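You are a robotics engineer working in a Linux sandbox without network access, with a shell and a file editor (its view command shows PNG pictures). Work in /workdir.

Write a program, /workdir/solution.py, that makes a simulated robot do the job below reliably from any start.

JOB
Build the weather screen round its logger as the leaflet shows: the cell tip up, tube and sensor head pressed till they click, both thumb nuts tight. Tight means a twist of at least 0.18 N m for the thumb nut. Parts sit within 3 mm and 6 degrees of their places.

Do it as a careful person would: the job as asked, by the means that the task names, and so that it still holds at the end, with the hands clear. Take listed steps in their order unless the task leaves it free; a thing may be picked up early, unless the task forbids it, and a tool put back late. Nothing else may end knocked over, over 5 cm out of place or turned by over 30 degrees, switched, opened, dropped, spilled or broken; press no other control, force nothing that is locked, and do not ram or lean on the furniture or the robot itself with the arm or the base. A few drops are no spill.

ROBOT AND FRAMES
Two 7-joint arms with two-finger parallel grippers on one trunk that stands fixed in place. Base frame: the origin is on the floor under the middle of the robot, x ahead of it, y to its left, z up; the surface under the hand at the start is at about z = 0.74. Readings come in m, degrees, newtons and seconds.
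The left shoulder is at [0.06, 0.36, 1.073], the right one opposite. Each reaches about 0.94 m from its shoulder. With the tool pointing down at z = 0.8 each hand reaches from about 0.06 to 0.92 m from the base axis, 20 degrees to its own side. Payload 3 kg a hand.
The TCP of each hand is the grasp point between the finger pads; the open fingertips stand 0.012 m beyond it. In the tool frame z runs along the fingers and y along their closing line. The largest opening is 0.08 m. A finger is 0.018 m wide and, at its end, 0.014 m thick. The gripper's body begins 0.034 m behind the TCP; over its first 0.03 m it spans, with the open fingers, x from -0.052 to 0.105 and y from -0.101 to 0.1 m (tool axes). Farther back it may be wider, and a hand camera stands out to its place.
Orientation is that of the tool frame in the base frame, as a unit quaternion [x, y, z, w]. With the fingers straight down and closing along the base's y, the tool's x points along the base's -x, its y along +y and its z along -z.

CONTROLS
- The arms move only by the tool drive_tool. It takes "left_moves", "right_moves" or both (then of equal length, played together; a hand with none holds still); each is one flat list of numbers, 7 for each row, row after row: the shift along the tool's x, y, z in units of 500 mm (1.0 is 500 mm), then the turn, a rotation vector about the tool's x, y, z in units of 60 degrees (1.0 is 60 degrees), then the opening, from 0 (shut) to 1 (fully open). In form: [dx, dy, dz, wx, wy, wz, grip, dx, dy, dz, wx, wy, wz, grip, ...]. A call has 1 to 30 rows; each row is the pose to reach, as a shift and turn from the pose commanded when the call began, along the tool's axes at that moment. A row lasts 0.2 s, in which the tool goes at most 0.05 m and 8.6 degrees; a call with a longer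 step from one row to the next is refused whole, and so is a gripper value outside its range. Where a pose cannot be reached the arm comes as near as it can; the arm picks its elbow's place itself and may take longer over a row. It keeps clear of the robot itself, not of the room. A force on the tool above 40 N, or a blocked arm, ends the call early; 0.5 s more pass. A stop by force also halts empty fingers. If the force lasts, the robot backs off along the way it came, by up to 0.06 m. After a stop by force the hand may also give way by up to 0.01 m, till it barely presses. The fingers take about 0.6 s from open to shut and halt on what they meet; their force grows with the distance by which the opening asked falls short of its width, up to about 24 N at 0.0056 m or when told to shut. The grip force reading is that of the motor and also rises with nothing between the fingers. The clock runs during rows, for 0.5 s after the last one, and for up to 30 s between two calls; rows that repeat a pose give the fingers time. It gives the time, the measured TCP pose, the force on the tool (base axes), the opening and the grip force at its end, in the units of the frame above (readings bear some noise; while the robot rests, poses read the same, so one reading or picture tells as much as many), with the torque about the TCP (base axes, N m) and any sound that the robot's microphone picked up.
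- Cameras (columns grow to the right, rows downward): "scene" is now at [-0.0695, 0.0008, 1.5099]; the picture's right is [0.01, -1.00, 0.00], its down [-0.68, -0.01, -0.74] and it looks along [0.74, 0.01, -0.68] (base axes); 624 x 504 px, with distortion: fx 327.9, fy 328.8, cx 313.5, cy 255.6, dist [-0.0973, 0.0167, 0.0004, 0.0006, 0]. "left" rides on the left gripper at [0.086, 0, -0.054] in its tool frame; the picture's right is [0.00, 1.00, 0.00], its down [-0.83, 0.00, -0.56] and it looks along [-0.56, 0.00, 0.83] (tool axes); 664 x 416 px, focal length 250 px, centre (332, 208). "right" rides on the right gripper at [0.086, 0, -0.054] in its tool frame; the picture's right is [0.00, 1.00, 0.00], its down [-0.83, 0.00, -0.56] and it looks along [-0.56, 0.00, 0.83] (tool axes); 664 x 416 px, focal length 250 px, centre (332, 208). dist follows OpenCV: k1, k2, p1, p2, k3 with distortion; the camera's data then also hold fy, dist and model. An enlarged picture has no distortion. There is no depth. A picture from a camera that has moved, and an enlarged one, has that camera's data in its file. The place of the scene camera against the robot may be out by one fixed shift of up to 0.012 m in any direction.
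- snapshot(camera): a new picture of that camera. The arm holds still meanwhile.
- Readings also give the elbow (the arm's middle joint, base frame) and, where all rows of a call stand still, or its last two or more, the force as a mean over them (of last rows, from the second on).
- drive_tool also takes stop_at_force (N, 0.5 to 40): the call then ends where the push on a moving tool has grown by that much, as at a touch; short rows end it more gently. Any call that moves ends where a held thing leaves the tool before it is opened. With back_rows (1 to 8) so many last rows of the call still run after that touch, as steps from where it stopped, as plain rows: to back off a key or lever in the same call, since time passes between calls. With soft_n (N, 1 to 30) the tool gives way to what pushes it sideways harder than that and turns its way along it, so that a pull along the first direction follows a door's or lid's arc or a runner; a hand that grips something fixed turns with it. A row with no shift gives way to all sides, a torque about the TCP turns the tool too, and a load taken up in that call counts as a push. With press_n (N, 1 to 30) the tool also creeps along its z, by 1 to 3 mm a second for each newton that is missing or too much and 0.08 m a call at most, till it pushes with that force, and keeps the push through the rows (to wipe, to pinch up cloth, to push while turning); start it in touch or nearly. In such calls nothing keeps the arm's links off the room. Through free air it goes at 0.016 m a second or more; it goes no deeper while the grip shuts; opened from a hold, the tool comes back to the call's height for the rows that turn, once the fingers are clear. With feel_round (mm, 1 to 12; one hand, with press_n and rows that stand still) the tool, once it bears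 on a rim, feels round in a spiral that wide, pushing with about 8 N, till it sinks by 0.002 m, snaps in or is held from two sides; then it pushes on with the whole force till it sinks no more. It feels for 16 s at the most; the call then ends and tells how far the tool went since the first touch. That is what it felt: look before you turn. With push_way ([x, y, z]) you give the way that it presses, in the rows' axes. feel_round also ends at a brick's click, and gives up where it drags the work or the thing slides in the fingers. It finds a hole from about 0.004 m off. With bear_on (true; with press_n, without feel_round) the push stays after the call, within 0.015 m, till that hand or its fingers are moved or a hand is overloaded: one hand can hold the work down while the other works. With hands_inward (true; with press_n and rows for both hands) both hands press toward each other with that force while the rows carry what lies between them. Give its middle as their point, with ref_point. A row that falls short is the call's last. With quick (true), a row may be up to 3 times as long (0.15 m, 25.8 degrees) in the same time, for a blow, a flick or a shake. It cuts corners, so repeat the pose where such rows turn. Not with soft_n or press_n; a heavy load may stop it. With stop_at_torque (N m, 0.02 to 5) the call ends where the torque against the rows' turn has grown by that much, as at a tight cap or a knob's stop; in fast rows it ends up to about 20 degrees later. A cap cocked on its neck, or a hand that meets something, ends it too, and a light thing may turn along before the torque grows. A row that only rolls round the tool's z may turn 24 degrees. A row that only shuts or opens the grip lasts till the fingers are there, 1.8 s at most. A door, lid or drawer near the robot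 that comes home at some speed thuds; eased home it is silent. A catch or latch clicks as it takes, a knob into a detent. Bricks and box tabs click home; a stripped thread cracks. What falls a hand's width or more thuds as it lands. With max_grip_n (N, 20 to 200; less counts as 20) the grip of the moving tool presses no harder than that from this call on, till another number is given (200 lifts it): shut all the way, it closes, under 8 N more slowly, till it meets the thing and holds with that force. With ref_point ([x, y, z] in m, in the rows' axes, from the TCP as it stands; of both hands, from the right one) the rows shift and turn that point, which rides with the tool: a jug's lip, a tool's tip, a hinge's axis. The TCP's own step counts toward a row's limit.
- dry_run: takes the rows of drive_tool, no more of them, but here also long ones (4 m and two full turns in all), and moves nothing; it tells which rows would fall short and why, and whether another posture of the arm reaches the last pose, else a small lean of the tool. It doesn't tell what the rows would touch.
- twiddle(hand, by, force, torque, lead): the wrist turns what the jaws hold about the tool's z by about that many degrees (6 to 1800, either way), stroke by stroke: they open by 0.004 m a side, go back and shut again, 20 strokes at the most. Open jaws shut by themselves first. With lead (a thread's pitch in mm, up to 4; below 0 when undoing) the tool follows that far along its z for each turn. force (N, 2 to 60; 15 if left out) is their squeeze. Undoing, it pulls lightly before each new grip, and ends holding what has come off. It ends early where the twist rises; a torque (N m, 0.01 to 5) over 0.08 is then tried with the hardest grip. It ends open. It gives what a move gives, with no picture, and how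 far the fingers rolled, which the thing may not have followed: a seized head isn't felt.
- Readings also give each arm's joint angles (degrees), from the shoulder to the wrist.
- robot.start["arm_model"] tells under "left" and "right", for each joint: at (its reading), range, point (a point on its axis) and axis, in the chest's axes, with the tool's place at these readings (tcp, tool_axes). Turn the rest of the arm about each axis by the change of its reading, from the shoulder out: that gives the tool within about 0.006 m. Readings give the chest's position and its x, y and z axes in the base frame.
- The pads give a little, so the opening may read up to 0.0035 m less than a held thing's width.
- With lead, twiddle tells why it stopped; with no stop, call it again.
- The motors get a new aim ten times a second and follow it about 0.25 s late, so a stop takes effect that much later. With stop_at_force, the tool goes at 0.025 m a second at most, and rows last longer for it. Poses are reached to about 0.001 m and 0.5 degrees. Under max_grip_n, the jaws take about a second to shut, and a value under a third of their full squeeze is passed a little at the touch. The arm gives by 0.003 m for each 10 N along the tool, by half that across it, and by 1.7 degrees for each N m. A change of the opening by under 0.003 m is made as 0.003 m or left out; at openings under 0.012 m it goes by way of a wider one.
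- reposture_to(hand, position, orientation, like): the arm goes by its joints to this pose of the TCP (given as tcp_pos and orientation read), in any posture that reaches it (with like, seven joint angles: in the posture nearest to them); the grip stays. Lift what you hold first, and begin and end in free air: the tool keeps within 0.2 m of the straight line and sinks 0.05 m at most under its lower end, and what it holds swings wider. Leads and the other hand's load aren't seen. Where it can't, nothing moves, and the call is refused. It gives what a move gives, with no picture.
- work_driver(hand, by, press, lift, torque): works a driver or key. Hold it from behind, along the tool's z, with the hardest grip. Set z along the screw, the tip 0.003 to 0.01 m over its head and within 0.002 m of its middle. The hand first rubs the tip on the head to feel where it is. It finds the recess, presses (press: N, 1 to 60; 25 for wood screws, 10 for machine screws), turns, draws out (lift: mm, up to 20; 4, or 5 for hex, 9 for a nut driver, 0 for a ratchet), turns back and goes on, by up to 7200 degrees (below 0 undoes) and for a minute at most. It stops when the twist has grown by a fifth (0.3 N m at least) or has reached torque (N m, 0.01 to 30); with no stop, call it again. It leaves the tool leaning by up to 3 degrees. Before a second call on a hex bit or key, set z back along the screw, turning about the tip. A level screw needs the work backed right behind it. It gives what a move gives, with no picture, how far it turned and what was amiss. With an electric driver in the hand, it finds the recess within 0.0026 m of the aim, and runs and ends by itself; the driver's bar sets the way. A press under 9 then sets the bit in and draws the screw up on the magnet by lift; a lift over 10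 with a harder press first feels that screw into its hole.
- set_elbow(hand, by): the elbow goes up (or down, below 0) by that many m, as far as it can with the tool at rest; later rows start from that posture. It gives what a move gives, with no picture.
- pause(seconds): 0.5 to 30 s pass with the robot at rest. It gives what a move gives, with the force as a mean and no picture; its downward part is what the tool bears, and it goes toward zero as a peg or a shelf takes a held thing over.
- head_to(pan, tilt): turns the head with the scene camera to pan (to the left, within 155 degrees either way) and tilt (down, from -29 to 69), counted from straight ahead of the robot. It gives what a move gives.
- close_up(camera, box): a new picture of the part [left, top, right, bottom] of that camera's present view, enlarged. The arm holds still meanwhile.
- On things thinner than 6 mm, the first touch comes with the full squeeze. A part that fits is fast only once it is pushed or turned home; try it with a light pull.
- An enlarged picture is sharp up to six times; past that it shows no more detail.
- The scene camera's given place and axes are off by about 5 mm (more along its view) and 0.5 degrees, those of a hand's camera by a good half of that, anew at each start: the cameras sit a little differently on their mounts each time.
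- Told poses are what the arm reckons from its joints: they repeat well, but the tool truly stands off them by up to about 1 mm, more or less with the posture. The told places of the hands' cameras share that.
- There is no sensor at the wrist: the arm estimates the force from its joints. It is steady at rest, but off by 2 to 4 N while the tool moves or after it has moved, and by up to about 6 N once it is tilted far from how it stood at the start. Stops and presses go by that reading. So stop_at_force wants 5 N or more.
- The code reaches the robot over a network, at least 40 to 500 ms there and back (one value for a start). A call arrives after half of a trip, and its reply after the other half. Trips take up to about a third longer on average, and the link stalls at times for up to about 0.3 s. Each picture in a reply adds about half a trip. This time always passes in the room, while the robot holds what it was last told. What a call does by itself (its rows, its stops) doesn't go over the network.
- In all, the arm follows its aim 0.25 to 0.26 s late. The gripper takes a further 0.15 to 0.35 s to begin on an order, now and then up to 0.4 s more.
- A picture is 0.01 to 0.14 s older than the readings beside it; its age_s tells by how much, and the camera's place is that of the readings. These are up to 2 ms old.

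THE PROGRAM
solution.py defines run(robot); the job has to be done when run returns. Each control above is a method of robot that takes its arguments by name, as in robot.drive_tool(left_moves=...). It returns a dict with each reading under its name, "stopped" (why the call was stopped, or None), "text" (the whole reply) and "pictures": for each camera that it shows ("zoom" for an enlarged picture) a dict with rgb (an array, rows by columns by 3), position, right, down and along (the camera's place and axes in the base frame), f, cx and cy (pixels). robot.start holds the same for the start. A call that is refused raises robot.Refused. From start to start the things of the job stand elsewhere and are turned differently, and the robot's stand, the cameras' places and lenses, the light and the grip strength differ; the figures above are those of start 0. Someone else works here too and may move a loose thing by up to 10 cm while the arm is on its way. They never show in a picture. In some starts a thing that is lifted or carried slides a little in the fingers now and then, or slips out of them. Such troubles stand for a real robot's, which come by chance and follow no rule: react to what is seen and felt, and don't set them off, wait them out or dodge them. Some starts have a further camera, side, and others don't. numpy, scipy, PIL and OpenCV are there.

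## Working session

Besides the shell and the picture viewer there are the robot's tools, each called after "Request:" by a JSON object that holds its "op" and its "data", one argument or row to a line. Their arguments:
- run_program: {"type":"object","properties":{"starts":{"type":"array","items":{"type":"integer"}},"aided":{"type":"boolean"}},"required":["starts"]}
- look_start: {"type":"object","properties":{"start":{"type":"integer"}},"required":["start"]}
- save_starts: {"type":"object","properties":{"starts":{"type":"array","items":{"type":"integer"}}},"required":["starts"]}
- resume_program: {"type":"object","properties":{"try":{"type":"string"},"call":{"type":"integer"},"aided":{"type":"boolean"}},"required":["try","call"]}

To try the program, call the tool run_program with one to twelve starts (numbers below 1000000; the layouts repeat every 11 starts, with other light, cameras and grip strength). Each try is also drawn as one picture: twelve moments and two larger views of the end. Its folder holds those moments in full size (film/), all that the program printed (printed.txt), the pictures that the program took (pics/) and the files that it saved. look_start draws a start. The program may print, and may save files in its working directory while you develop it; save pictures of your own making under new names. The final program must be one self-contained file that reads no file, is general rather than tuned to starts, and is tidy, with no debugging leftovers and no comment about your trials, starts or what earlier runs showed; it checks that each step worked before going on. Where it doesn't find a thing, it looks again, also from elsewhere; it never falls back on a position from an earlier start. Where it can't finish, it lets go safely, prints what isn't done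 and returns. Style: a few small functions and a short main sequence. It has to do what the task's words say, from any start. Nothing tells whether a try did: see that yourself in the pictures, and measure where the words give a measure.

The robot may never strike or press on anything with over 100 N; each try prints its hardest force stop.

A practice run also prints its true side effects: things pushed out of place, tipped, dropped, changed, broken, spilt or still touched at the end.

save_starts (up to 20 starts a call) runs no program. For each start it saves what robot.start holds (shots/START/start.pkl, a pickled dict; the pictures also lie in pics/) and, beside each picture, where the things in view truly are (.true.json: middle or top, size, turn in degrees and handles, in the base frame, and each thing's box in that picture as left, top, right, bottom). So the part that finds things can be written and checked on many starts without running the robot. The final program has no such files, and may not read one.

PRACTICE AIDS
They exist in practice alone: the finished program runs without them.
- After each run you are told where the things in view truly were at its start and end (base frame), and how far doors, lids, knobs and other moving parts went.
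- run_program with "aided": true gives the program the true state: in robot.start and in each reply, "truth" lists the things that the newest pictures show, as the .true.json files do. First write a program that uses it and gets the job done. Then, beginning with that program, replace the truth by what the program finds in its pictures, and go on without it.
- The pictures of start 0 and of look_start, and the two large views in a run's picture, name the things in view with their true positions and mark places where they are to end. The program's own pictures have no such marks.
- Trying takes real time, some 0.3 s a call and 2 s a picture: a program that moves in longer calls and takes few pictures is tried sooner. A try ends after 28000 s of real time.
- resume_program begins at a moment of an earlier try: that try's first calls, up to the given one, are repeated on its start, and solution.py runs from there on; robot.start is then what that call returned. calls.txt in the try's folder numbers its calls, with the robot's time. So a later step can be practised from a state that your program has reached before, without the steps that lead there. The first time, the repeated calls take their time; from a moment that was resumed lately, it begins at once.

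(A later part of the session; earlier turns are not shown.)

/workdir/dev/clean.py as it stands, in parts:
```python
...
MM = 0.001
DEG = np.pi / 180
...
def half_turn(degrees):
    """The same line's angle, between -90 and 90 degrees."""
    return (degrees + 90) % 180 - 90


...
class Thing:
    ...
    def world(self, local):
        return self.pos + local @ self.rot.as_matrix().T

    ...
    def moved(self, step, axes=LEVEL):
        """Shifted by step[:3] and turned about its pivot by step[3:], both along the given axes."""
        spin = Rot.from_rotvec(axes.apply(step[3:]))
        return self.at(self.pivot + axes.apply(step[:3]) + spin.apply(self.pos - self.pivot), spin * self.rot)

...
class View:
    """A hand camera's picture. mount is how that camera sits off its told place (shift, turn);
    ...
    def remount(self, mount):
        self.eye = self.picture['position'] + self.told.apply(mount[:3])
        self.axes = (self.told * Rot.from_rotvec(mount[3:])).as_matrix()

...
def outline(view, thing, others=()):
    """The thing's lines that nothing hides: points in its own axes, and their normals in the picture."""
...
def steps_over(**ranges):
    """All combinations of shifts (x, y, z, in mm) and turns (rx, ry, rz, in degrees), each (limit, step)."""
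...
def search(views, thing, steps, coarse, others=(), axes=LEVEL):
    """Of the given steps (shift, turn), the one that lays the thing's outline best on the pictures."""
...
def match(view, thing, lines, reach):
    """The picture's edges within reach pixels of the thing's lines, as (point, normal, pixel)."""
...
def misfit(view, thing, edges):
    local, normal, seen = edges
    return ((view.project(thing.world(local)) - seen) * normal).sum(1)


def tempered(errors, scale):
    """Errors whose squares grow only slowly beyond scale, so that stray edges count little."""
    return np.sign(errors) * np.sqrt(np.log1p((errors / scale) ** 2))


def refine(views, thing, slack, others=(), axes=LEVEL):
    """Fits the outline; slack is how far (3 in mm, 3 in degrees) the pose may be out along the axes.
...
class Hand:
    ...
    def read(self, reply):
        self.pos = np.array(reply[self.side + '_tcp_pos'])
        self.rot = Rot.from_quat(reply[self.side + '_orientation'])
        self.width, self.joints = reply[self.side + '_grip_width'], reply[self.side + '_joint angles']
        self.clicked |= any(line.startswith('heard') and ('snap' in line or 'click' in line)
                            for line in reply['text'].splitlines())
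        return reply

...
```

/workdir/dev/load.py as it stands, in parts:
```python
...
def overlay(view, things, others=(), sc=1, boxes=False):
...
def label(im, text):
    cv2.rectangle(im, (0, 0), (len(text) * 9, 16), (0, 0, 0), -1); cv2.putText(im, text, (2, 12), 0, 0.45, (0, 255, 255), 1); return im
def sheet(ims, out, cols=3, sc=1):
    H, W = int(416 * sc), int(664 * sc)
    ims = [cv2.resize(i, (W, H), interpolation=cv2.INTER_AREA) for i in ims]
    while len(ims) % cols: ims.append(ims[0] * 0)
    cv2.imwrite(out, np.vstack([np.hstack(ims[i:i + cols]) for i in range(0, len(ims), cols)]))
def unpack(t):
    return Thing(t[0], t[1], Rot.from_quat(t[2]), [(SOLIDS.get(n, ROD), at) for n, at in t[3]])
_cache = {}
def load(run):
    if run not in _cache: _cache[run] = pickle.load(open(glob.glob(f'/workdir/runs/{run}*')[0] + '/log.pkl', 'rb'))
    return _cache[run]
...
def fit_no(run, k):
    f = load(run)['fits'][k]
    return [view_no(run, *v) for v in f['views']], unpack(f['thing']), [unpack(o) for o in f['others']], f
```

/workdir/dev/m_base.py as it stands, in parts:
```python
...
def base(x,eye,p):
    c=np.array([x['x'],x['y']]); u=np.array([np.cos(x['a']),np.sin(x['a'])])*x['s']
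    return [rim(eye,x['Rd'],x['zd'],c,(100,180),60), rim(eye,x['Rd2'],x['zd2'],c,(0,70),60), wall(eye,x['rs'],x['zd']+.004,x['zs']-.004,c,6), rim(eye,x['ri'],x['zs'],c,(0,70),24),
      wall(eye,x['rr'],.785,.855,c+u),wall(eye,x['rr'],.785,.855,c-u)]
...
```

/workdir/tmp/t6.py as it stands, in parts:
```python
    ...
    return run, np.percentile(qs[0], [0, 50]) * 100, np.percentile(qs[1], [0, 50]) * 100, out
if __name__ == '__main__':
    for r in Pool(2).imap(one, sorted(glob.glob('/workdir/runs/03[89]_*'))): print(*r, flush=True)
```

Request:
{"op": "run_program", "data": {
  "starts": [98,93],
  "aided": true
}}

```text
start 98: the program ran to its end; ended at 1364 s after 621 calls; force stops 0; side effects: none; picture: runs/048_start98/film.png
truly, at the start (base frame, m): screen base middle [0.742, -0.019, 0.808], turned -92.0 degrees; louvre ring middle [0.647, 0.152, 0.752], turned -85.0 degrees; louvre ring middle [0.668, 0.37, 0.752], turned -120.0 degrees; louvre ring middle [0.828, 0.157, 0.752], turned -74.0 degrees; louvre ring middle [0.855, 0.377, 0.752], turned -91.0 degrees; screen roof middle [0.881, -0.247, 0.759], turned -100.0 degrees; spacer middle [0.658, -0.185, 0.757], turned -98.0 degrees; spacer middle [0.651, -0.235, 0.757], turned -98.0 degrees; spacer middle [0.644, -0.284, 0.757], turned -98.0 degrees; spacer middle [0.637, -0.334, 0.757], turned -98.0 degrees; spacer middle [0.63, -0.383, 0.757], turned -98.0 degrees; spacer middle [0.707, -0.192, 0.757], turned -98.0 degrees; spacer middle [0.7, -0.242, 0.757], turned -98.0 degrees; spacer middle [0.693, -0.291, 0.757], turned -98.0 degrees; spacer middle [0.686, -0.341, 0.757], turned -98.0 degrees; spacer middle [0.679, -0.39, 0.757], turned -98.0 degrees
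truly, at the end (base frame, m): screen base middle [0.742, -0.018, 0.808], turned -91.0 degrees; louvre ring middle [0.742, -0.018, 0.787], turned -92.0 degrees; louvre ring middle [0.742, -0.018, 0.824], turned -91.0 degrees; louvre ring middle [0.741, -0.018, 0.805], turned -91.0 degrees; louvre ring middle [0.742, -0.018, 0.842], turned -92.0 degrees; screen roof middle [0.741, -0.018, 0.868], turned -91.0 degrees; spacer middle [0.74, -0.061, 0.779], turned -88.0 degrees; spacer middle [0.74, -0.061, 0.797], turned -95.0 degrees; spacer middle [0.74, -0.061, 0.816], turned -97.0 degrees; spacer middle [0.741, -0.061, 0.834], turned -91.0 degrees; spacer middle [0.741, -0.061, 0.853], turned -92.0 degrees; spacer middle [0.743, 0.024, 0.779], turned -95.0 degrees; spacer middle [0.743, 0.025, 0.797], turned -95.0 degrees; spacer middle [0.742, 0.025, 0.816], turned -89.0 degrees; spacer middle [0.743, 0.025, 0.834], turned -84.0 degrees; spacer middle [0.743, 0.024, 0.853], turned -97.0 degrees
The weather screen is built.
cpu 89 ['SETBACK the fingers did not close on the tube call 312', 'SETBACK the nut does not sit right in the fingers call 496', 'SETBACK the nut is not home call 567']

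start 93: the program ran to its end; ended at 1073 s after 498 calls; force stops 0; side effects: none; picture: runs/048_start93/film.png
truly, at the start (base frame, m): screen base middle [0.746, -0.008, 0.808], turned -89.0 degrees; louvre ring middle [0.658, 0.168, 0.752], turned -76.0 degrees; louvre ring middle [0.673, 0.34, 0.752], turned -93.0 degrees; louvre ring middle [0.84, 0.164, 0.752], turned -75.0 degrees; louvre ring middle [0.868, 0.375, 0.752], turned -79.0 degrees; screen roof middle [0.791, -0.255, 0.759], turned -90.0 degrees; spacer middle [0.617, -0.209, 0.757], turned -91.0 degrees; spacer middle [0.616, -0.259, 0.757], turned -91.0 degrees; spacer middle [0.615, -0.309, 0.757], turned -91.0 degrees; spacer middle [0.614, -0.359, 0.757], turned -91.0 degrees; spacer middle [0.613, -0.409, 0.757], turned -91.0 degrees; spacer middle [0.667, -0.21, 0.757], turned -91.0 degrees; spacer middle [0.666, -0.26, 0.757], turned -91.0 degrees; spacer middle [0.665, -0.31, 0.757], turned -91.0 degrees; spacer middle [0.664, -0.36, 0.757], turned -91.0 degrees; spacer middle [0.663, -0.41, 0.757], turned -91.0 degrees
truly, at the end (base frame, m): screen base middle [0.746, -0.008, 0.808], turned -89.0 degrees; louvre ring middle [0.746, -0.009, 0.787], turned -89.0 degrees; louvre ring middle [0.746, -0.008, 0.824], turned -89.0 degrees; louvre ring middle [0.746, -0.008, 0.805], turned -89.0 degrees; louvre ring middle [0.746, -0.008, 0.842], turned -90.0 degrees; screen roof middle [0.745, -0.007, 0.868], turned -90.0 degrees; spacer middle [0.746, -0.051, 0.779], turned -91.0 degrees; spacer middle [0.746, -0.051, 0.797], turned -91.0 degrees; spacer middle [0.745, 0.035, 0.779], turned -90.0 degrees; spacer middle [0.745, 0.035, 0.797], turned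 -91.0 degrees; spacer middle [0.746, 0.035, 0.816], turned -90.0 degrees; logger cell middle [0.746, -0.008, 0.863], turned -87.0 degrees; logger tube middle [0.746, -0.008, 0.818], turned -87.0 degrees; sensor head middle [0.746, -0.008, 0.869], turned -87.0 degrees; thumb nut middle [0.745, 0.035, 0.882], turned -129.0 degrees; thumb nut middle [0.746, -0.051, 0.882], turned -125.0 degrees
The weather screen is built.
cpu 42 []
```

```bash
cd /workdir && grep calibrated runs/048_start98/log.txt | cut -c1-170; grep -B7 SETBACK runs/048_start98/log.txt | cut -c1-150; ls runs/046_start98/pics/*.png | tail -34 | xargs -n1 basename | tr '\n' ' '; sed -n '292,320p' runs/046_start98/calls.txt | tr '\n' ';'; cat runs/046_start98/pics/$(ls runs/046_start98/pics | grep json | tail -1)
```

```text
  25.4 calibrated right [-1.9  0.4 -2.8  2.7  2.6 -4.5] base [743.6 -20.2 737.2] tilt [0. 0.] yaw -91.6 [-4.1  0.  -0.9]
  59.3 calibrated left [ 3.   1.2 -0.9 -6.4  4.5  1. ] base [742.5 -18.7 740.3] tilt [0. 0.] yaw -91.8 [-0.1  0.  -0.7]
 494.1   fit244 v[78] align q=0.60 base [742.5 -18.9 739.9] tilt [0. 0.] yaw -91.6
 494.1   fit245 v[78] height_of q=0.73 ring [743.  -18.4 829.3] tilt [-0.1  0.4] yaw -91.6
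 494.1   height -0.9
 494.1 STEP 12 Step(kind='tube', x=0, mouth=52.5, leave=31, home=31) call 303 q3 [-21, -31]
 494.1  plan tube [ 897.2 -429.5  746.1] tilt [-0.1 -0.3] yaw -0.0 ('right', '(-0,15)', '(-2,15)')
 504.4   fit246 v[79] standing q=0.79 tube [ 896.7 -430.   746.6] tilt [0.5 0.2] yaw -0.0
 507.8   lower 11.9 -> 11.4
 510.4 SETBACK the fingers did not close on the tube call 312
--
 813.7   fit396 v[125] align q=0.92 nut [744.1 -59.5 891. ] tilt [-1.  -1.7] yaw -1.5
 813.7   fit397 v[126] align q=0.87 nut [743.8 -59.7 890.7] tilt [-1.  -1.7] yaw -1.5
 813.7   sight: shift [-0.2  2.   3.2] in base [ 41.3   0.  151.4] dyaw -89.9 w 24.4
 816.4   fit398 v[127] in_fingers q=0.26 nut [741.8 -61.4 889.4] tilt [-5.7 -0.4] yaw -1.2
 816.4   fit399 v[127] in_fingers q=0.20 nut [742.2 -61.5 886.4] tilt [ 0.2 -0.3] yaw -1.4
 816.4   fit400 v[127] in_fingers q=0.30 nut [739.4 -61.1 889.5] tilt [-4.4 -1.5] yaw -1.2
 816.4   fit401 v[127] in_fingers q=0.24 nut [740.1 -61.4 887.2] tilt [ 0.7 -1.5] yaw -1.4
 816.4 SETBACK the nut does not sit right in the fingers call 496
--
1086.0   fit439 v[149, 150] locate q=0.39 base [742.6 -18.6 740.3] tilt [0. 0.] yaw -91.9
1086.0   fit440 v[149] align q=0.37 base [742.8 -18.5 740.6] tilt [0. 0.] yaw -91.9
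1086.0   fit441 v[150] align q=0.65 base [742.5 -18.5 740.1] tilt [0. 0.] yaw -91.9
1086.0   fit442 v[149, 150] locate q=0.56 base [743.4 -19.  740.6] tilt [0. 0.] yaw -93.0
1086.0   fit443 v[151] align q=0.32 base [743.1 -19.1 740.1] tilt [0. 0.] yaw -93.0
1086.0   fit444 v[151] height_of q=0.73 nut [744.4  25.3 859.9] tilt [-0.2  0.1] yaw -93.0
1086.0   height -3.2
1086.0 SETBACK the nut is not home call 567
308_zoom.png 316_zoom.png 317_zoom.png 319_zoom.png 320_zoom.png 327_zoom.png 332_zoom.png 341_zoom.png 342_zoom.png 348_zoom.png 356_zoom.png 357_zoom.png 358_zoom.png 359_zoom.png 360_zoom.png 361_zoom.png 366_zoom.png 367_zoom.png 368_zoom.png 369_zoom.png 370_zoom.png 371_zoom.png 377_zoom.png 378_zoom.png 379_zoom.png 380_zoom.png 381_zoom.png 382_zoom.png 387_zoom.png 388_zoom.png 389_zoom.png 390_zoom.png 391_zoom.png 392_zoom.png 292 474.8 s drive_tool;293 476.3 s drive_tool;294 478.1 s drive_tool;295 481.2 s drive_tool;296 482.5 s drive_tool;297 482.7 s close_up;298 483.0 s close_up;299 485.5 s drive_tool;300 487.6 s drive_tool;301 490.6 s drive_tool;302 491.7 s drive_tool;303 493.0 s drive_tool;304 493.2 s close_up;305 496.8 s drive_tool;306 498.2 s drive_tool;307 501.3 s drive_tool;308 503.8 s drive_tool;309 506.3 s drive_tool;310 508.3 s reposture_to;311 508.5 s close_up;312 508.8 s close_up;313 509.8 s close_up;314 510.1 s close_up;315 510.9 s close_up;316 511.2 s close_up;317 514.5 s drive_tool;318 517.0 s drive_tool;319 519.5 s drive_tool;320 522.0 s drive_tool;{"position": [0.49, 0.2425, 1.0461], "right": [0.7172, 0.6969, 0.0042], "down": [0.3873, -0.4035, 0.8289], "along": [0.5794, -0.5928, -0.5594], "f": 888.5, "cx": 342.7, "cy": 177.8, "age_s": 0.064}
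```

```bash
cd /workdir && cat > tmp/t13.py <<'EOF'
import glob, re, collections, numpy as np
Q = collections.defaultdict(list)
for d in sorted(glob.glob('/workdir/runs/039_*') + glob.glob('/workdir/runs/04[348]_*')):
    L = open(d + '/log.txt').read().split('\n'); st = -1
    for i, l in enumerate(L):
        if 'STEP' in l: st = int(l.split()[2])
        m = re.search(r'align q=(\S+) base', l)
        if m:
            why = 'locate' if 'locate' in L[i - 1] + L[i - 2] and 'height_of' not in L[i + 1] else 'height' if 'height_of' in L[i + 1] else 'anchor'
            if why == 'anchor':
                k = [j for j in range(1, 6) if 'in_fingers' in L[i - j]][0]; why += str(k)
            Q[why, st].append(float(m[1]))
for why in sorted({k[0] for k in Q}):
    print(why, ' '.join(f'{s}:{min(Q[why, s]):.2f}/{np.median(Q[why, s]):.2f}' for s in range(22) if Q[why, s]))
for d in sorted(glob.glob('/workdir/runs/03[49]_*') + glob.glob('/workdir/runs/04[348]_*')):
    b = [np.array([float(x) for x in m.split()]) for m in re.findall(r'calibrated .* base \[(.*?)\]', open(d + '/log.txt').read())]
    print(d[-2:], (b[0] - b[1]).round(1), end=' ')
EOF
python tmp/t13.py; cat > tmp/t14.py <<'EOF'
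exec(open('/workdir/dev/load.py').read())
ims = []
for run, k in (('048_start98', 440), ('048_start98', 441), ('048_start98', 443), ('044_start81', 386), ('043_start80', 152)):
    (v,), t, o, f = fit_no(run, k); ims.append(label(overlay(v, [t], o), '%s %d q%.2f' % (run, k, f['q'])))
ims.append(cv2.rotate(cv2.imread('/workdir/runs/046_start98/pics/348_zoom.png'), cv2.ROTATE_180))
sheet(ims, '/workdir/tmp/a.png', 3, 0.75)
EOF
python tmp/t14.py
```

```text
anchor1 0:0.45/0.83 1:0.57/0.84 2:0.25/0.40 3:0.51/0.82 4:0.39/0.79 5:0.25/0.44 6:0.46/0.76 7:0.56/0.74 8:0.28/0.45 9:0.29/0.63 10:0.44/0.61 11:0.49/0.83 12:0.45/0.65 13:0.40/0.52 14:0.28/0.54 15:0.45/0.60 16:0.37/0.55 17:0.00/0.62 18:0.37/0.53 19:0.34/0.51
anchor2 0:0.57/0.83 1:0.69/0.85 2:0.48/0.67 3:0.50/0.65 4:0.54/0.71 5:0.48/0.66 6:0.45/0.57 7:0.42/0.72 8:0.52/0.70 9:0.50/0.59 10:0.37/0.62 11:0.56/0.70 12:0.49/0.63 13:0.42/0.56 14:0.38/0.56 15:0.46/0.60 16:0.45/0.57 17:0.52/0.66 18:0.47/0.57 19:0.27/0.58
anchor3 0:0.47/0.83 1:0.55/0.85 2:0.29/0.46 3:0.53/0.86 4:0.55/0.79 5:0.81/0.96 6:0.54/0.83 7:0.47/0.80 8:0.00/0.93 9:0.49/0.85 10:0.59/0.86 11:0.00/0.00 12:0.62/0.74 13:0.62/0.79 14:0.51/0.70 15:0.70/0.85 16:0.66/0.91 17:0.00/0.00 18:0.40/0.77 19:0.66/0.85
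anchor4 0:0.67/0.85 1:0.61/0.81 2:0.46/0.67 3:0.70/0.86 4:0.54/0.80 5:0.49/0.67 6:0.79/0.94 7:0.62/0.78 8:0.44/0.75 9:0.78/0.91 10:0.68/0.84 11:0.51/0.73 12:0.62/0.89 13:0.54/0.72 14:0.53/0.68 15:0.66/0.92 16:0.00/0.83 17:0.42/0.69 18:0.54/0.94 19:0.00/0.86
height 0:0.54/0.64 1:0.56/0.67 2:0.43/0.67 3:0.51/0.61 4:0.46/0.59 5:0.49/0.62 6:0.41/0.59 7:0.45/0.56 8:0.47/0.62 9:0.50/0.59 10:0.42/0.58 11:0.41/0.59 12:0.50/0.59 13:0.41/0.56 14:0.49/0.60 15:0.44/0.57 16:0.42/0.54 17:0.47/0.57 18:0.42/0.55 19:0.28/0.57 20:0.32/0.49 21:0.37/0.49
locate 8:0.61/0.68 11:0.56/0.65 12:0.57/0.59 15:0.67/0.70 16:0.63/0.64 19:0.36/0.57 20:0.37/0.56 21:0.39/0.58
56 [ 0.1  0.3 -0.6] 57 [-0.4  0.8  0.3] 58 [-0.5 -0.2  0.1] 59 [-0.7 -0.5 -0.6] 60 [-0.4 -0.3  1. ] 61 [ 1.  -0.9  0.1] 62 [-0.3  0.6  0.1] 63 [ 0.7  0.1 -0.1] 64 [-0.4 -0.3  0.5] 65 [-0.5 -0.2 -0.7] 66 [-0.2 -0.1  0.1] 67 [-0.2  0.5 -0.8] 68 [0.4 0.2 0.6] 69 [1. 1. 1.] 70 [ 2.1 -1.9  0.1] 71 [-0.3 -2.4  0. ] 72 [-1.2 -0.8 -0.9] 73 [0.2 0.6 0.7] 74 [-0.3  0.6 -0.1] 75 [ 0.1 -0.4 -0.4] 76 [ 0.   0.8 -0.1] 77 [-0.2  0.4 -0.1] 78 [-0.3 -0.2 -0.5] 79 [-0.8 -1.9  0.8] 80 [-0.5  0.1  0.8] 81 [1.2 0.8 1.3] 82 [ 0.1  1.3 -0.1] 83 [0.2 1.4 0. ] 84 [-1.   0.1 -0.5] 85 [-0.1  0.4  1. ] 86 [ 0.4  0.3 -0.2] 87 [0.8 1.7 1. ] 88 [-0.5 -0.3  0.6] 89 [ 0.  -1.7  0.6] 90 [0.4 0.2 0.5] 91 [0.1 0.2 0.1] 92 [ 0.1  0.9 -0.2] 93 [ 0.   0.4 -0.7] 98 [ 1.1 -1.5 -3.1] 
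```

View /workdir/tmp/a.png

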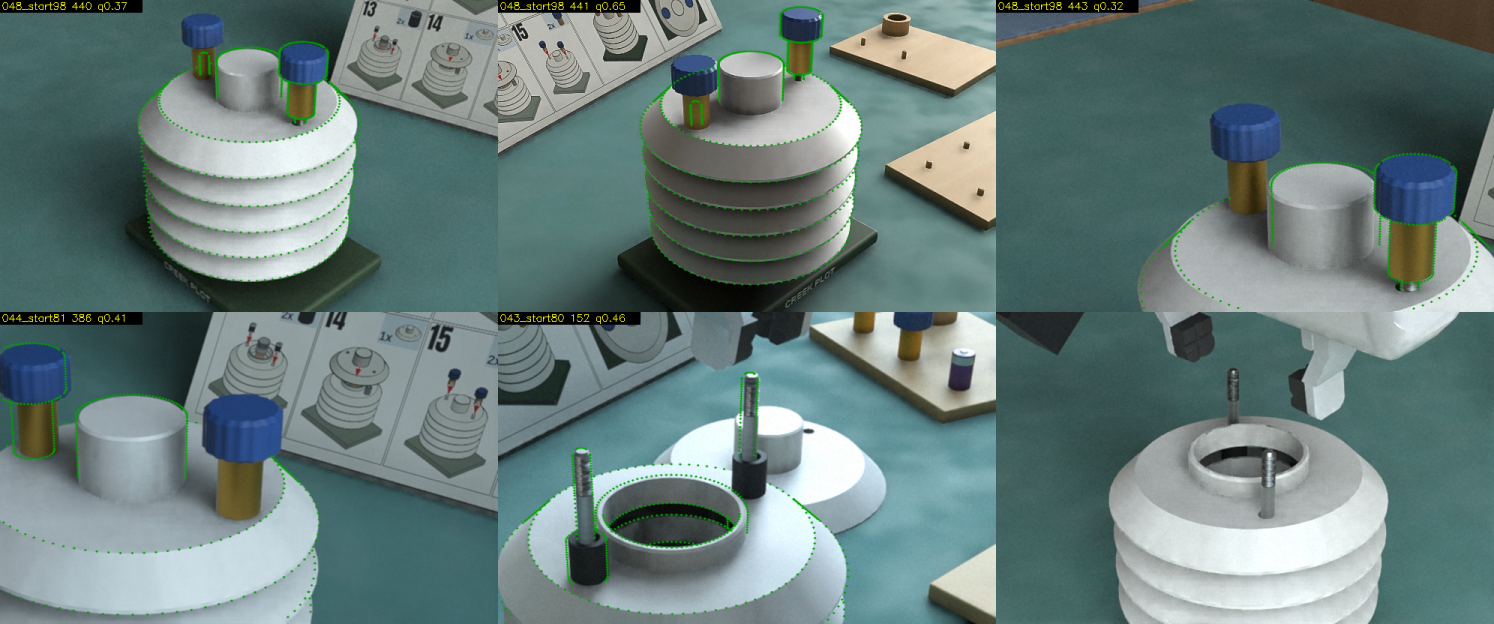

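```bash
cd /workdir && cat > tmp/mkcal.py <<'EOF'
exec(open('/workdir/dev/load.py').read())
import re
out = []
for d in sorted(glob.glob('/workdir/runs/03[49]_*') + glob.glob('/workdir/runs/04[3478]_*')):
    run = os.path.basename(d); L = load(run)
    first = max([f for f in L['fits'] if f['views'][0][0] == 0], key=lambda f: f['q'])
    out.append((run[9:], first['thing'], L['views'][1:6], L['views'][8:13])); _cache.clear()
pickle.dump(out, open('/workdir/tmp/cal.pkl', 'wb')); print(len(out))
EOF
python tmp/mkcal.py; cat > tmp/cal.py <<'EOF'
exec(open('/workdir/dev/load.py').read())
def mk(e, jolt=None):
    pic = dict(e['picture']); pic['rgb'] = cv2.imdecode(pic['rgb'], 1)
    if jolt is not None:
        told = Rot.from_matrix(np.array([pic[k] for k in ('right', 'down', 'along')]).T)
        pic['position'] = pic['position'] + told.apply(jolt[:3])
        pic['right'], pic['down'], pic['along'] = (told * Rot.from_rotvec(jolt[3:])).as_matrix().T
    return View(pic, np.zeros(6), e['hands'], e['white'])
def calibrate2(views, base):
    slack, x = np.array([5, 5, 5, 1, 1, 1, 20, 20, 20, 0, 0, 10]) * np.tile(np.repeat([MM, DEG], 3), 2), np.zeros(12)

    def errors(x, edges, scale):
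        for view in views:
            view.remount((x * slack)[:6])
        trial = base.moved((x * slack)[6:])
        return np.concatenate([x] + [tempered(misfit(v, trial, e), scale) for v, e in zip(views, edges)])
    for limit, reach in (14, 3), (4, 3), (2, 2), (0, 2), (0, 1.5):
        edges = []
        for view in views:
            fit = base.moved((x * slack)[6:])
            if limit:
                fit = search([view], fit, steps_over(x=(limit, 1), y=(limit, 1), rz=(1, 1)), 1, axes=view.frame)
                fit, _ = refine([view], fit, [3, 3, 3, 1, 1, 2])
            edges.append(match(view, fit, outline(view, fit), reach))
        for scale in 8 * reach / 3, reach / 3:
            x = least_squares(errors, x, args=(edges, scale)).x
    fit = base.moved((x * slack)[6:])
    quality = (abs(errors(x, edges, scale)[12:]) < 1).sum() / sum(len(outline(view, fit)[0]) for view in views)
    return (x * slack)[:6], fit, quality
if __name__ == '__main__':
  for name, first, r, l in pickle.load(open('/workdir/tmp/cal.pkl', 'rb'))[int(sys.argv[1])::2]:
    line = name
    for f in calibrate, calibrate2:
        t0 = time.time(); m1, b1, q1 = f([mk(e) for e in r], unpack(first)); m2, b2, q2 = f([mk(e) for e in l], b1)
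        line += f' | {q1:.2f} {q2:.2f} {(b1.pos - b2.pos) * 1000} {b1.yaw - b2.yaw:.1f} {time.time() - t0:.0f}s'
    print(line, 'first yaw %.1f' % half_turn(unpack(first).yaw - b1.yaw), flush=True)
EOF
export OMP_NUM_THREADS=1; (python tmp/cal.py 0 > tmp/o1 2>&1 & python tmp/cal.py 1 > tmp/o2 2>&1; wait); sort -n tmp/o1 tmp/o2
```

```text
40
56 | 0.70 0.67 [ 0.1  0.4 -0.5] 0.2 2s | 0.70 0.67 [ 0.1  0.4 -0.5] 0.2 3s first yaw 0.1
57 | 0.68 0.68 [-0.3  0.8  0.4] 0.1 2s | 0.68 0.67 [-0.3  0.8  0.4] 0.1 3s first yaw 0.8
58 | 0.70 0.68 [-0.4 -0.2  0.1] 0.2 2s | 0.70 0.68 [-0.4 -0.2  0.1] 0.2 3s first yaw 0.3
59 | 0.60 0.54 [-0.7 -0.4 -0.8] 0.0 2s | 0.60 0.56 [-0.7 -0.7 -4.2] 0.1 4s first yaw 0.8
60 | 0.67 0.69 [-0.3 -0.3  1.1] 0.1 2s | 0.67 0.69 [-0.3 -0.3  1.1] 0.1 4s first yaw -0.4
61 | 0.66 0.58 [ 0.9 -0.9  0.3] -0.0 2s | 0.67 0.58 [ 0.9 -0.9  0.3] -0.0 4s first yaw 0.2
62 | 0.71 0.66 [-0.3  0.7  0.1] 0.3 2s | 0.71 0.66 [-0.3  0.7  0.1] 0.3 4s first yaw 0.6
63 | 0.71 0.65 [ 0.7  0.2 -0.1] 0.2 2s | 0.71 0.65 [ 0.7  0.2 -0.1] 0.2 3s first yaw 0.3
64 | 0.72 0.65 [-0.4 -0.3  0.5] 0.2 2s | 0.72 0.65 [-0.4 -0.3  0.5] 0.2 3s first yaw 0.1
65 | 0.66 0.68 [-0.5 -0.2 -0.7] 0.2 2s | 0.66 0.68 [-0.5 -0.2 -0.7] 0.3 3s first yaw 0.2
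66 | 0.73 0.63 [-0.2 -0.1  0.2] 0.2 2s | 0.73 0.63 [-0.2 -0.1  0.2] 0.2 3s first yaw 0.9
67 | 0.67 0.59 [-0.2  0.5 -0.8] 0.2 2s | 0.67 0.59 [-0.2  0.5 -0.8] 0.2 3s first yaw -0.1
68 | 0.69 0.70 [0.4 0.2 0.7] 0.1 2s | 0.70 0.70 [0.4 0.2 0.7] 0.1 3s first yaw 0.7
69 | 0.69 0.63 [1.  1.  1.1] 0.3 2s | 0.69 0.64 [1.  1.  1.2] 0.3 3s first yaw 0.2
70 | 0.62 0.65 [ 2.  -1.9  0.1] -0.3 2s | 0.62 0.65 [ 2.  -1.9  0.1] -0.3 3s first yaw 0.7
71 | 0.61 0.66 [-0.2 -2.3  0.2] -0.1 2s | 0.61 0.66 [-0.2 -2.3  0.2] -0.1 3s first yaw 0.5
72 | 0.67 0.59 [-1.2 -0.7 -0.8] 0.1 2s | 0.67 0.59 [-1.2 -0.7 -0.8] 0.1 4s first yaw 0.4
73 | 0.71 0.65 [0.2 0.6 0.7] 0.3 2s | 0.71 0.65 [0.2 0.6 0.7] 0.3 3s first yaw 0.6
74 | 0.69 0.68 [-0.3  0.7  0.1] 0.3 2s | 0.69 0.68 [-0.3  0.7  0.1] 0.3 3s first yaw 0.7
75 | 0.67 0.72 [ 0.1 -0.3 -0.4] 0.1 2s | 0.67 0.72 [ 0.1 -0.3 -0.3] 0.1 3s first yaw 0.3
76 | 0.72 0.66 [ 0.   0.9 -0.1] 0.1 2s | 0.72 0.66 [ 0.   0.9 -0.1] 0.1 3s first yaw 0.2
77 | 0.74 0.69 [-0.2  0.4 -0. ] 0.1 2s | 0.74 0.69 [-0.2  0.4 -0. ] 0.1 3s first yaw 0.6
78 | 0.64 0.67 [-0.2 -0.2 -0.3] 0.1 2s | 0.64 0.68 [-0.2 -0.2 -0.3] 0.1 3s first yaw 0.6
79 | 0.66 0.63 [-0.8 -2.   0.7] -0.1 2s | 0.66 0.64 [-0.8 -1.9  0.9] -0.0 3s first yaw 0.5
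80 | 0.65 0.57 [-0.5  0.1  0.8] 0.5 2s | 0.65 0.56 [-0.5  0.1  0.8] 0.5 4s first yaw -0.3
81 | 0.59 0.67 [1.2 0.8 1.2] 0.5 2s | 0.59 0.66 [1.2 0.8 1.2] 0.5 4s first yaw 0.1
82 | 0.71 0.72 [ 0.2  1.2 -0.1] 0.3 2s | 0.71 0.72 [ 0.2  1.2 -0.1] 0.3 3s first yaw -0.0
83 | 0.60 0.66 [0.2 1.4 0. ] 0.5 2s | 0.60 0.66 [0.2 1.4 0. ] 0.5 4s first yaw -0.2
84 | 0.71 0.70 [-1.   0.2 -0.5] 0.3 2s | 0.72 0.70 [-1.   0.2 -0.5] 0.3 3s first yaw 0.0
85 | 0.71 0.67 [-0.1  0.4  1. ] 0.0 2s | 0.71 0.67 [-0.1  0.4  1. ] 0.1 4s first yaw 0.2
86 | 0.70 0.67 [ 0.4  0.4 -0.2] 0.2 2s | 0.70 0.67 [ 0.4  0.4 -0.2] 0.2 3s first yaw 0.4
87 | 0.74 0.69 [0.7 1.6 1. ] 0.3 2s | 0.74 0.69 [0.7 1.6 1. ] 0.3 3s first yaw -0.1
88 | 0.72 0.61 [-0.5 -0.3  0.5] 0.1 2s | 0.72 0.61 [-0.5 -0.3  0.5] 0.1 4s first yaw 0.5
89 | 0.69 0.64 [-0.  -1.7  0.5] -0.1 2s | 0.69 0.64 [-0.  -1.7  0.5] -0.1 4s first yaw 0.4
90 | 0.72 0.65 [0.5 0.2 0.5] 0.2 2s | 0.72 0.65 [0.5 0.2 0.5] 0.2 4s first yaw 0.3
91 | 0.72 0.67 [0.1 0.1 0. ] 0.3 2s | 0.72 0.67 [0.1 0.1 0. ] 0.3 3s first yaw 0.4
92 | 0.68 0.62 [ 0.1  0.9 -0.2] 0.2 2s | 0.68 0.62 [ 0.1  0.9 -0.3] 0.2 3s first yaw 0.9
93 | 0.72 0.68 [-0.   0.4 -0.7] -0.1 2s | 0.72 0.68 [-0.   0.4 -0.7] -0.1 3s first yaw -0.1
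98 | 0.63 0.66 [ 1.1 -1.4 -3. ] 0.2 2s | 0.63 0.66 [ 1.1 -1.4 -3.1] 0.2 3s first yaw 0.3
104 | 0.72 0.45 [-1.   0.3 -2.4] 0.3 2s | 0.73 0.47 [ 0.2 -1.1  7.2] 0.6 4s first yaw 0.5
```

```bash
cd /workdir && cat > tmp/cal2.py <<'EOF'
__name__ = 'x'; exec(open('/workdir/tmp/cal.py').read())
def calibrate3(views, base, W=0.2, PLAY=0.5, ZS=5):
    slack = np.array([2, 2, 2, 0.4, 0.4, 0.4, 20, 20, ZS, 0, 0, 10] + [PLAY, PLAY, PLAY, 0, 0, 0] * len(views)).reshape(-1, 6) * np.repeat([MM, DEG], 3)
    x = np.zeros(slack.size)

    def poses(x):
        mount, step, *plays = x.reshape(-1, 6) * slack
        for view in views:
            view.remount(mount)
        return [base.moved(step + play) for play in plays]

    def errors(x, edges, scale):
        return np.concatenate([x] + [W * 2 * scale * tempered(misfit(*sight), scale) for sight in zip(views, poses(x), edges)])
    for limit, reach in (14, 3), (3, 2), (0, 1.5):
        edges = []
        for view, fit in zip(views, poses(x)):
            if limit:
                fit = search([view], fit, steps_over(x=(limit, 1), y=(limit, 1), rz=(1, 1)), 1, axes=view.frame)
                fit, _ = refine([view], fit, [3, 3, 3, 1, 1, 2])
            edges.append(match(view, fit, outline(view, fit), reach))
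        for scale in 8 * reach / 3, reach / 3:
            x = least_squares(errors, x, args=(edges, scale)).x
    fits = poses(x)
    quality = sum((abs(misfit(*sight)) < 0.65).sum() for sight in zip(views, fits, edges)) / sum(len(outline(view, fit)[0]) for view in views)
    mount, step, *plays = x.reshape(-1, 6) * slack
    return mount, base.moved(step), quality, abs(np.array(plays)).max() * 1000
res = []
for name, first, r, l in pickle.load(open('/workdir/tmp/cal.pkl', 'rb'))[int(sys.argv[1])::2]:
    line = name
    for W in 0.2, 0.06:
        f = partial(calibrate3, W=W)
        t0 = time.time(); m1, b1, q1, p1 = f([mk(e) for e in r], unpack(first)); m2, b2, q2, p2 = f([mk(e) for e in l], b1)
        line += f' | {q1:.2f} {q2:.2f} p{p1:.1f} {p2:.1f} {(b1.pos - b2.pos)[:2] * 1000} z {b1.pos[2] * 1000 - 740:.1f} {b2.pos[2] * 1000 - 740:.1f}'
    print(line, '%.0fs' % (time.time() - t0), m2 * 1000 if name in ('104', '59') else '', flush=True)
EOF
export OMP_NUM_THREADS=1; (python tmp/cal2.py 0 > tmp/o1 2>&1 & python tmp/cal2.py 1 > tmp/o2 2>&1; wait); sort -n tmp/o1 tmp/o2
```

```text
56 | 0.76 0.70 p0.4 0.2 [0.1 0.8] z 1.5 0.5 | 0.66 0.68 p0.2 0.1 [0.3 0.3] z 2.5 0.4 4s 
57 | 0.68 0.73 p0.3 0.4 [-0.5  1. ] z 2.6 0.7 | 0.48 0.65 p0.1 0.2 [-1.2  2.3] z 4.6 0.7 4s 
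58 | 0.74 0.69 p0.3 0.2 [-0.3  0.1] z -0.7 0.6 | 0.65 0.62 p0.1 0.1 [-0.3 -0.2] z -1.8 0.7 4s 
59 | 0.72 0.68 p0.4 1.2 [-1. -0.] z 0.1 1.6 | 0.62 0.61 p0.2 0.2 [-0.9  0.2] z -0.0 0.2 4s [ 1.7  0.   0.   0.9  1.3 -3.2]
60 | 0.73 0.73 p0.2 0.3 [-0.4  0. ] z 0.7 -0.6 | 0.69 0.65 p0.1 0.1 [-0.3 -0.1] z 0.4 -1.3 4s 
61 | 0.71 0.66 p0.5 0.3 [ 1.  -0.5] z -0.2 0.6 | 0.58 0.61 p0.2 0.1 [ 1.3 -1.4] z -2.1 0.2 4s 
62 | 0.74 0.70 p0.3 0.4 [-0.7  1. ] z 0.9 -0.6 | 0.69 0.59 p0.1 0.2 [-0.6  0.5] z 1.1 -2.2 4s 
63 | 0.73 0.72 p0.3 0.4 [0.7 0.3] z 0.0 -0.1 | 0.67 0.62 p0.1 0.2 [ 0.5 -0.6] z -0.8 0.2 4s 
64 | 0.74 0.69 p0.2 0.3 [-0.4  0.2] z 1.2 0.2 | 0.70 0.67 p0.2 0.2 [-0.3  0.2] z 1.7 0.4 4s 
65 | 0.72 0.71 p0.3 0.2 [-0.4  0.3] z -0.3 -0.4 | 0.61 0.62 p0.2 0.1 [-0.5 -0.3] z -1.4 -1.6 4s 
66 | 0.73 0.67 p0.2 0.4 [-0.2  0.3] z -0.1 -1.0 | 0.66 0.52 p0.1 0.1 [-0.2  0.1] z -1.6 -3.6 5s 
67 | 0.71 0.64 p0.2 0.3 [-0.1  0.7] z 0.2 0.0 | 0.62 0.54 p0.1 0.2 [0.  0.2] z -0.4 -0.3 4s 
68 | 0.73 0.71 p0.3 0.2 [0.4 0.5] z 1.0 0.4 | 0.70 0.70 p0.1 0.1 [0.5 0.3] z 0.6 0.5 4s 
69 | 0.71 0.68 p0.2 0.4 [0.9 1.2] z 0.1 -0.5 | 0.59 0.57 p0.1 0.1 [ 0.9 -0.2] z -1.2 -2.6 4s 
70 | 0.72 0.70 p0.3 0.3 [ 2.1 -1.5] z 0.5 -0.5 | 0.68 0.64 p0.2 0.2 [ 2.1 -1.9] z 1.0 -1.6 4s 
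71 | 0.67 0.69 p0.5 0.3 [-0.3 -1.8] z -0.7 -0.5 | 0.62 0.64 p0.1 0.1 [-0.3 -2.3] z -1.0 -1.1 4s 
72 | 0.67 0.66 p0.2 0.3 [-1.3 -0.4] z 0.6 1.3 | 0.64 0.61 p0.1 0.2 [-1.3 -0.8] z 1.2 1.2 4s 
73 | 0.72 0.68 p0.2 0.5 [0.4 1.1] z -0.1 -0.5 | 0.68 0.62 p0.1 0.2 [0.4 0.9] z -2.3 -1.0 4s 
74 | 0.71 0.71 p0.3 0.3 [-0.5  1. ] z 1.2 -0.6 | 0.64 0.48 p0.2 0.1 [-1.3 -0.9] z 2.0 -0.7 5s 
75 | 0.73 0.72 p0.5 0.3 [0.1 0.1] z 0.3 0.5 | 0.68 0.68 p0.1 0.1 [ 0.1 -0.3] z -0.4 0.1 4s 
76 | 0.74 0.67 p0.3 0.2 [-0.1  1.1] z -0.4 0.1 | 0.67 0.63 p0.1 0.1 [-0.1  0.8] z -1.0 -0.1 4s 
77 | 0.75 0.70 p0.2 0.3 [-0.1  0.8] z -0.4 0.4 | 0.70 0.64 p0.1 0.1 [0.  0.3] z -0.8 0.1 4s 
78 | 0.75 0.69 p0.3 0.2 [-0.3  0.4] z 0.2 0.6 | 0.68 0.69 p0.2 0.1 [-0.3  0.2] z -0.5 0.9 4s 
79 | 0.70 0.72 p0.3 0.8 [-0.8 -1.4] z 0.9 0.8 | 0.68 0.63 p0.1 0.1 [-0.9 -1.9] z 0.7 1.0 4s 
80 | 0.67 0.67 p0.3 0.5 [-0.3  0.6] z 0.2 -0.7 | 0.57 0.59 p0.1 0.2 [-0.4  0.2] z -1.6 -1.7 5s 
81 | 0.65 0.69 p0.4 0.4 [1. 1.] z 1.7 -0.1 | 0.60 0.39 p0.2 0.1 [-0.3 -1.9] z 2.2 1.0 5s 
82 | 0.73 0.73 p0.2 0.2 [-0.1  1.5] z 0.7 0.3 | 0.58 0.66 p0.2 0.1 [-0.3  1.9] z -0.0 -0.6 5s 
83 | 0.75 0.68 p0.4 0.3 [0.3 1.7] z 1.1 0.3 | 0.69 0.65 p0.2 0.1 [0.4 1.5] z 1.0 -0.0 4s 
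84 | 0.73 0.72 p0.2 0.2 [-1.   0.4] z 0.2 1.5 | 0.65 0.64 p0.1 0.1 [-0.9 -0.2] z -0.3 1.8 4s 
85 | 0.72 0.70 p0.2 0.3 [-0.1  0.7] z 1.0 0.4 | 0.70 0.68 p0.1 0.1 [0.  0.3] z 1.2 0.4 4s 
86 | 0.72 0.68 p0.4 0.2 [0.5 0.6] z -0.6 -0.3 | 0.64 0.67 p0.1 0.1 [0.7 0. ] z -1.9 -0.8 4s 
87 | 0.74 0.72 p0.3 0.3 [0.7 1.7] z -0.6 -1.3 | 0.60 0.61 p0.1 0.1 [0.9 0.8] z -3.3 -2.7 5s 
88 | 0.75 0.65 p0.4 0.4 [-0.6  0.2] z 1.0 0.4 | 0.72 0.59 p0.1 0.1 [-0.7 -0.4] z 1.4 0.6 4s 
89 | 0.73 0.66 p0.4 0.4 [-0.2 -1.3] z -0.2 -0.1 | 0.64 0.58 p0.1 0.1 [-0.2 -1.9] z -0.7 -0.1 4s 
90 | 0.74 0.68 p0.5 0.2 [0.4 0.6] z -1.2 -0.4 | 0.63 0.63 p0.1 0.1 [ 0.5 -0.1] z -4.0 -1.1 4s 
91 | 0.73 0.72 p0.2 0.3 [0.1 0.5] z 0.0 -0.6 | 0.70 0.67 p0.1 0.2 [0.3 0.6] z 0.0 -1.4 4s 
92 | 0.71 0.64 p0.4 0.3 [0.2 1.1] z -0.1 0.4 | 0.66 0.57 p0.2 0.1 [0.1 0.7] z -1.7 -0.3 4s 
93 | 0.73 0.69 p0.3 0.2 [-0.   0.6] z 1.2 0.3 | 0.67 0.68 p0.1 0.1 [-0.   0.5] z 1.8 0.4 3s 
98 | 0.66 0.70 p1.2 0.4 [ 1.4 -1.3] z -1.8 -0.4 | 0.62 0.63 p0.1 0.1 [ 1.4 -0.6] z -4.1 -1.5 4s 
104 | 0.73 0.66 p0.3 0.9 [-0.   1.2] z 0.1 -1.1 | 0.63 0.46 p0.1 0.4 [0.  0.2] z -0.3 -2.0 5s [ 0.6  0.1 -0.2  2.4 -3.8  2. ]
```

```bash
cd /workdir && cat > tmp/cal3.py <<'EOF'
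__name__ = 'x'; exec(open('/workdir/tmp/cal.py').read())
data = {d[0]: d for d in pickle.load(open('/workdir/tmp/cal.pkl', 'rb'))}
np.set_printoptions(precision=2)
for name, good, bad in ('104', 2, 3), ('98', 3, 2), ('59', 2, 3), ('91', 2, 3):
    d = data[name]; m, base, q = calibrate2([mk(e) for e in d[good]], unpack(d[1]))
    print(name, base.pos * 1000)
    for e in d[bad]:
        v = mk(e); fit = search([v], base, steps_over(x=(14, 1), y=(14, 1), rz=(1, 1)), 1, axes=v.frame)
        for _ in range(3): fit, q = refine([v], fit, [3, 3, 3, 2, 2, 2])
        c = 0.07 * Z
        print('  q%.2f' % q, 'shift(cam)', (fit.world(c) - base.world(c)) @ v.axes * 1000, 'world', (fit.world(c) - base.world(c)) * 1000, 'rot(cam)', (fit.rot * base.rot.inv()).as_rotvec() @ v.axes / DEG, 'f', v.f, 'age', e['picture'].get('age_s'))
EOF
python tmp/cal3.py; cat runs/046_start104/pics/000_left.json; echo; cat runs/046_start104/pics/000_right.json; echo; cat runs/046_start98/pics/000_right.json
```

```text
104 [745.53  -8.07 739.95]
  q0.84 shift(cam) [ 0.76 -0.54  3.7 ] world [ 2.47 -1.46 -2.51] rot(cam) [-0.18 -0.19 -0.02] f 831.7 age 0.09
  q0.85 shift(cam) [-0.9  -0.18  1.87] world [-0.5  -1.29 -1.56] rot(cam) [-0.37  0.   -0.2 ] f 502.2 age 0.066
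  q0.79 shift(cam) [ 0.31 -1.73  1.37] world [ 0.6  -0.42 -2.1 ] rot(cam) [ 0.19  0.16 -0.18] f 502.2 age 0.083
  q0.73 shift(cam) [ 0.25 -1.67  1.75] world [ 0.9   0.59 -2.18] rot(cam) [ 0.36  0.86 -1.04] f 501.3 age 0.092
  q0.85 shift(cam) [-1.35 -1.87  1.25] world [-0.16 -1.49 -2.15] rot(cam) [ 0.19  0.33 -0.93] f 544.3 age 0.078
98 [742.49 -18.74 740.3 ]
  q0.79 shift(cam) [-0.99 -2.03  6.48] world [ 3.64  2.38 -5.31] rot(cam) [ 0.04  0.32 -0.06] f 831.7 age 0.085
  q0.87 shift(cam) [-0.35 -2.51  5.66] world [ 0.89  1.42 -5.97] rot(cam) [ 0.16  0.08 -0.03] f 504.4 age 0.083
  q0.79 shift(cam) [-0.36 -3.4   4.93] world [ 2.04  2.76 -4.92] rot(cam) [0.02 0.2  0.01] f 502.2 age 0.085
  q0.74 shift(cam) [0.35 0.36 5.58] world [ 5.12 -1.51 -1.67] rot(cam) [ 0.06 -0.89  0.51] f 504.7 age 0.074
  q0.85 shift(cam) [ 0.33 -0.34  5.29] world [ 3.02 -0.76 -4.3 ] rot(cam) [-0.26  0.05  0.25] f 547.1 age 0.078
59 [744.43 -13.31 739.64]
  q0.78 shift(cam) [-1.68  1.18  3.85] world [ 1.47 -3.94 -1.16] rot(cam) [ 0.2  -0.34  0.53] f 829.7 age 0.125
  q0.82 shift(cam) [-1.68  0.23  1.18] world [-1.27 -1.45 -0.75] rot(cam) [0.2  0.05 0.33] f 504.4 age 0.133
  q0.77 shift(cam) [-1.2   0.54  1.96] world [-0.03 -2.35 -0.19] rot(cam) [ 0.57 -0.19  0.47] f 504.4 age 0.121
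  q0.76 shift(cam) [-2.82  3.05  0.22] world [ 2.18 -2.2   2.77] rot(cam) [ 0.29  1.05 -0.05] f 504.4 age 0.121
  q0.84 shift(cam) [-2.16  1.38 -0.45] world [ 1.46 -1.76  1.23] rot(cam) [ 0.11  0.22 -0.06] f 549.4 age 0.132
91 [769.47 -17.74 740.25]
  q0.86 shift(cam) [-1.41 -4.58  2.41] world [-1.39 -0.58 -5.15] rot(cam) [ 0.46 -0.36  0.42] f 829.7 age 0.033
  q0.83 shift(cam) [-2.05 -3.61  1.35] world [-2.59  1.13 -3.33] rot(cam) [ 0.63 -0.16  0.38] f 504.4 age 0.022
  q0.76 shift(cam) [-1.69 -4.3   2.43] world [-1.11 -1.48 -4.88] rot(cam) [ 0.06 -0.41  0.48] f 502.2 age 0.037
  q0.78 shift(cam) [-1.81 -3.83  1.57] world [ 0.69 -1.68 -4.14] rot(cam) [0.33 0.92 0.01] f 502.2 age 0.032
  q0.84 shift(cam) [-1.85 -4.18  1.61] world [-1.44 -2.48 -3.91] rot(cam) [0.47 0.37 0.03] f 547.6 age 0.046
{"position": [0.497, 0.1271, 1.1139], "right": [-0.0036, 1.0, -0.006], "down": [0.826, 0.0064, 0.5635], "along": [0.5635, -0.0029, -0.826], "f": 249.9, "cx": 332.0, "cy": 208.0, "age_s": 0.069}
{"position": [0.411, -0.3657, 1.0962], "right": [-0.0011, 1.0, -0.0015], "down": [0.827, 0.0018, 0.5622], "along": [0.5622, -0.0007, -0.827], "f": 249.9, "cx": 332.0, "cy": 208.0, "age_s": 0.078}
{"position": [0.4312, -0.3853, 1.1365], "right": [0.0058, 1.0, 0.0009], "down": [0.8259, -0.0053, 0.5638], "along": [0.5638, -0.0025, -0.8259], "f": 249.9, "cx": 332.0, "cy": 208.0, "age_s": 0.084}
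```

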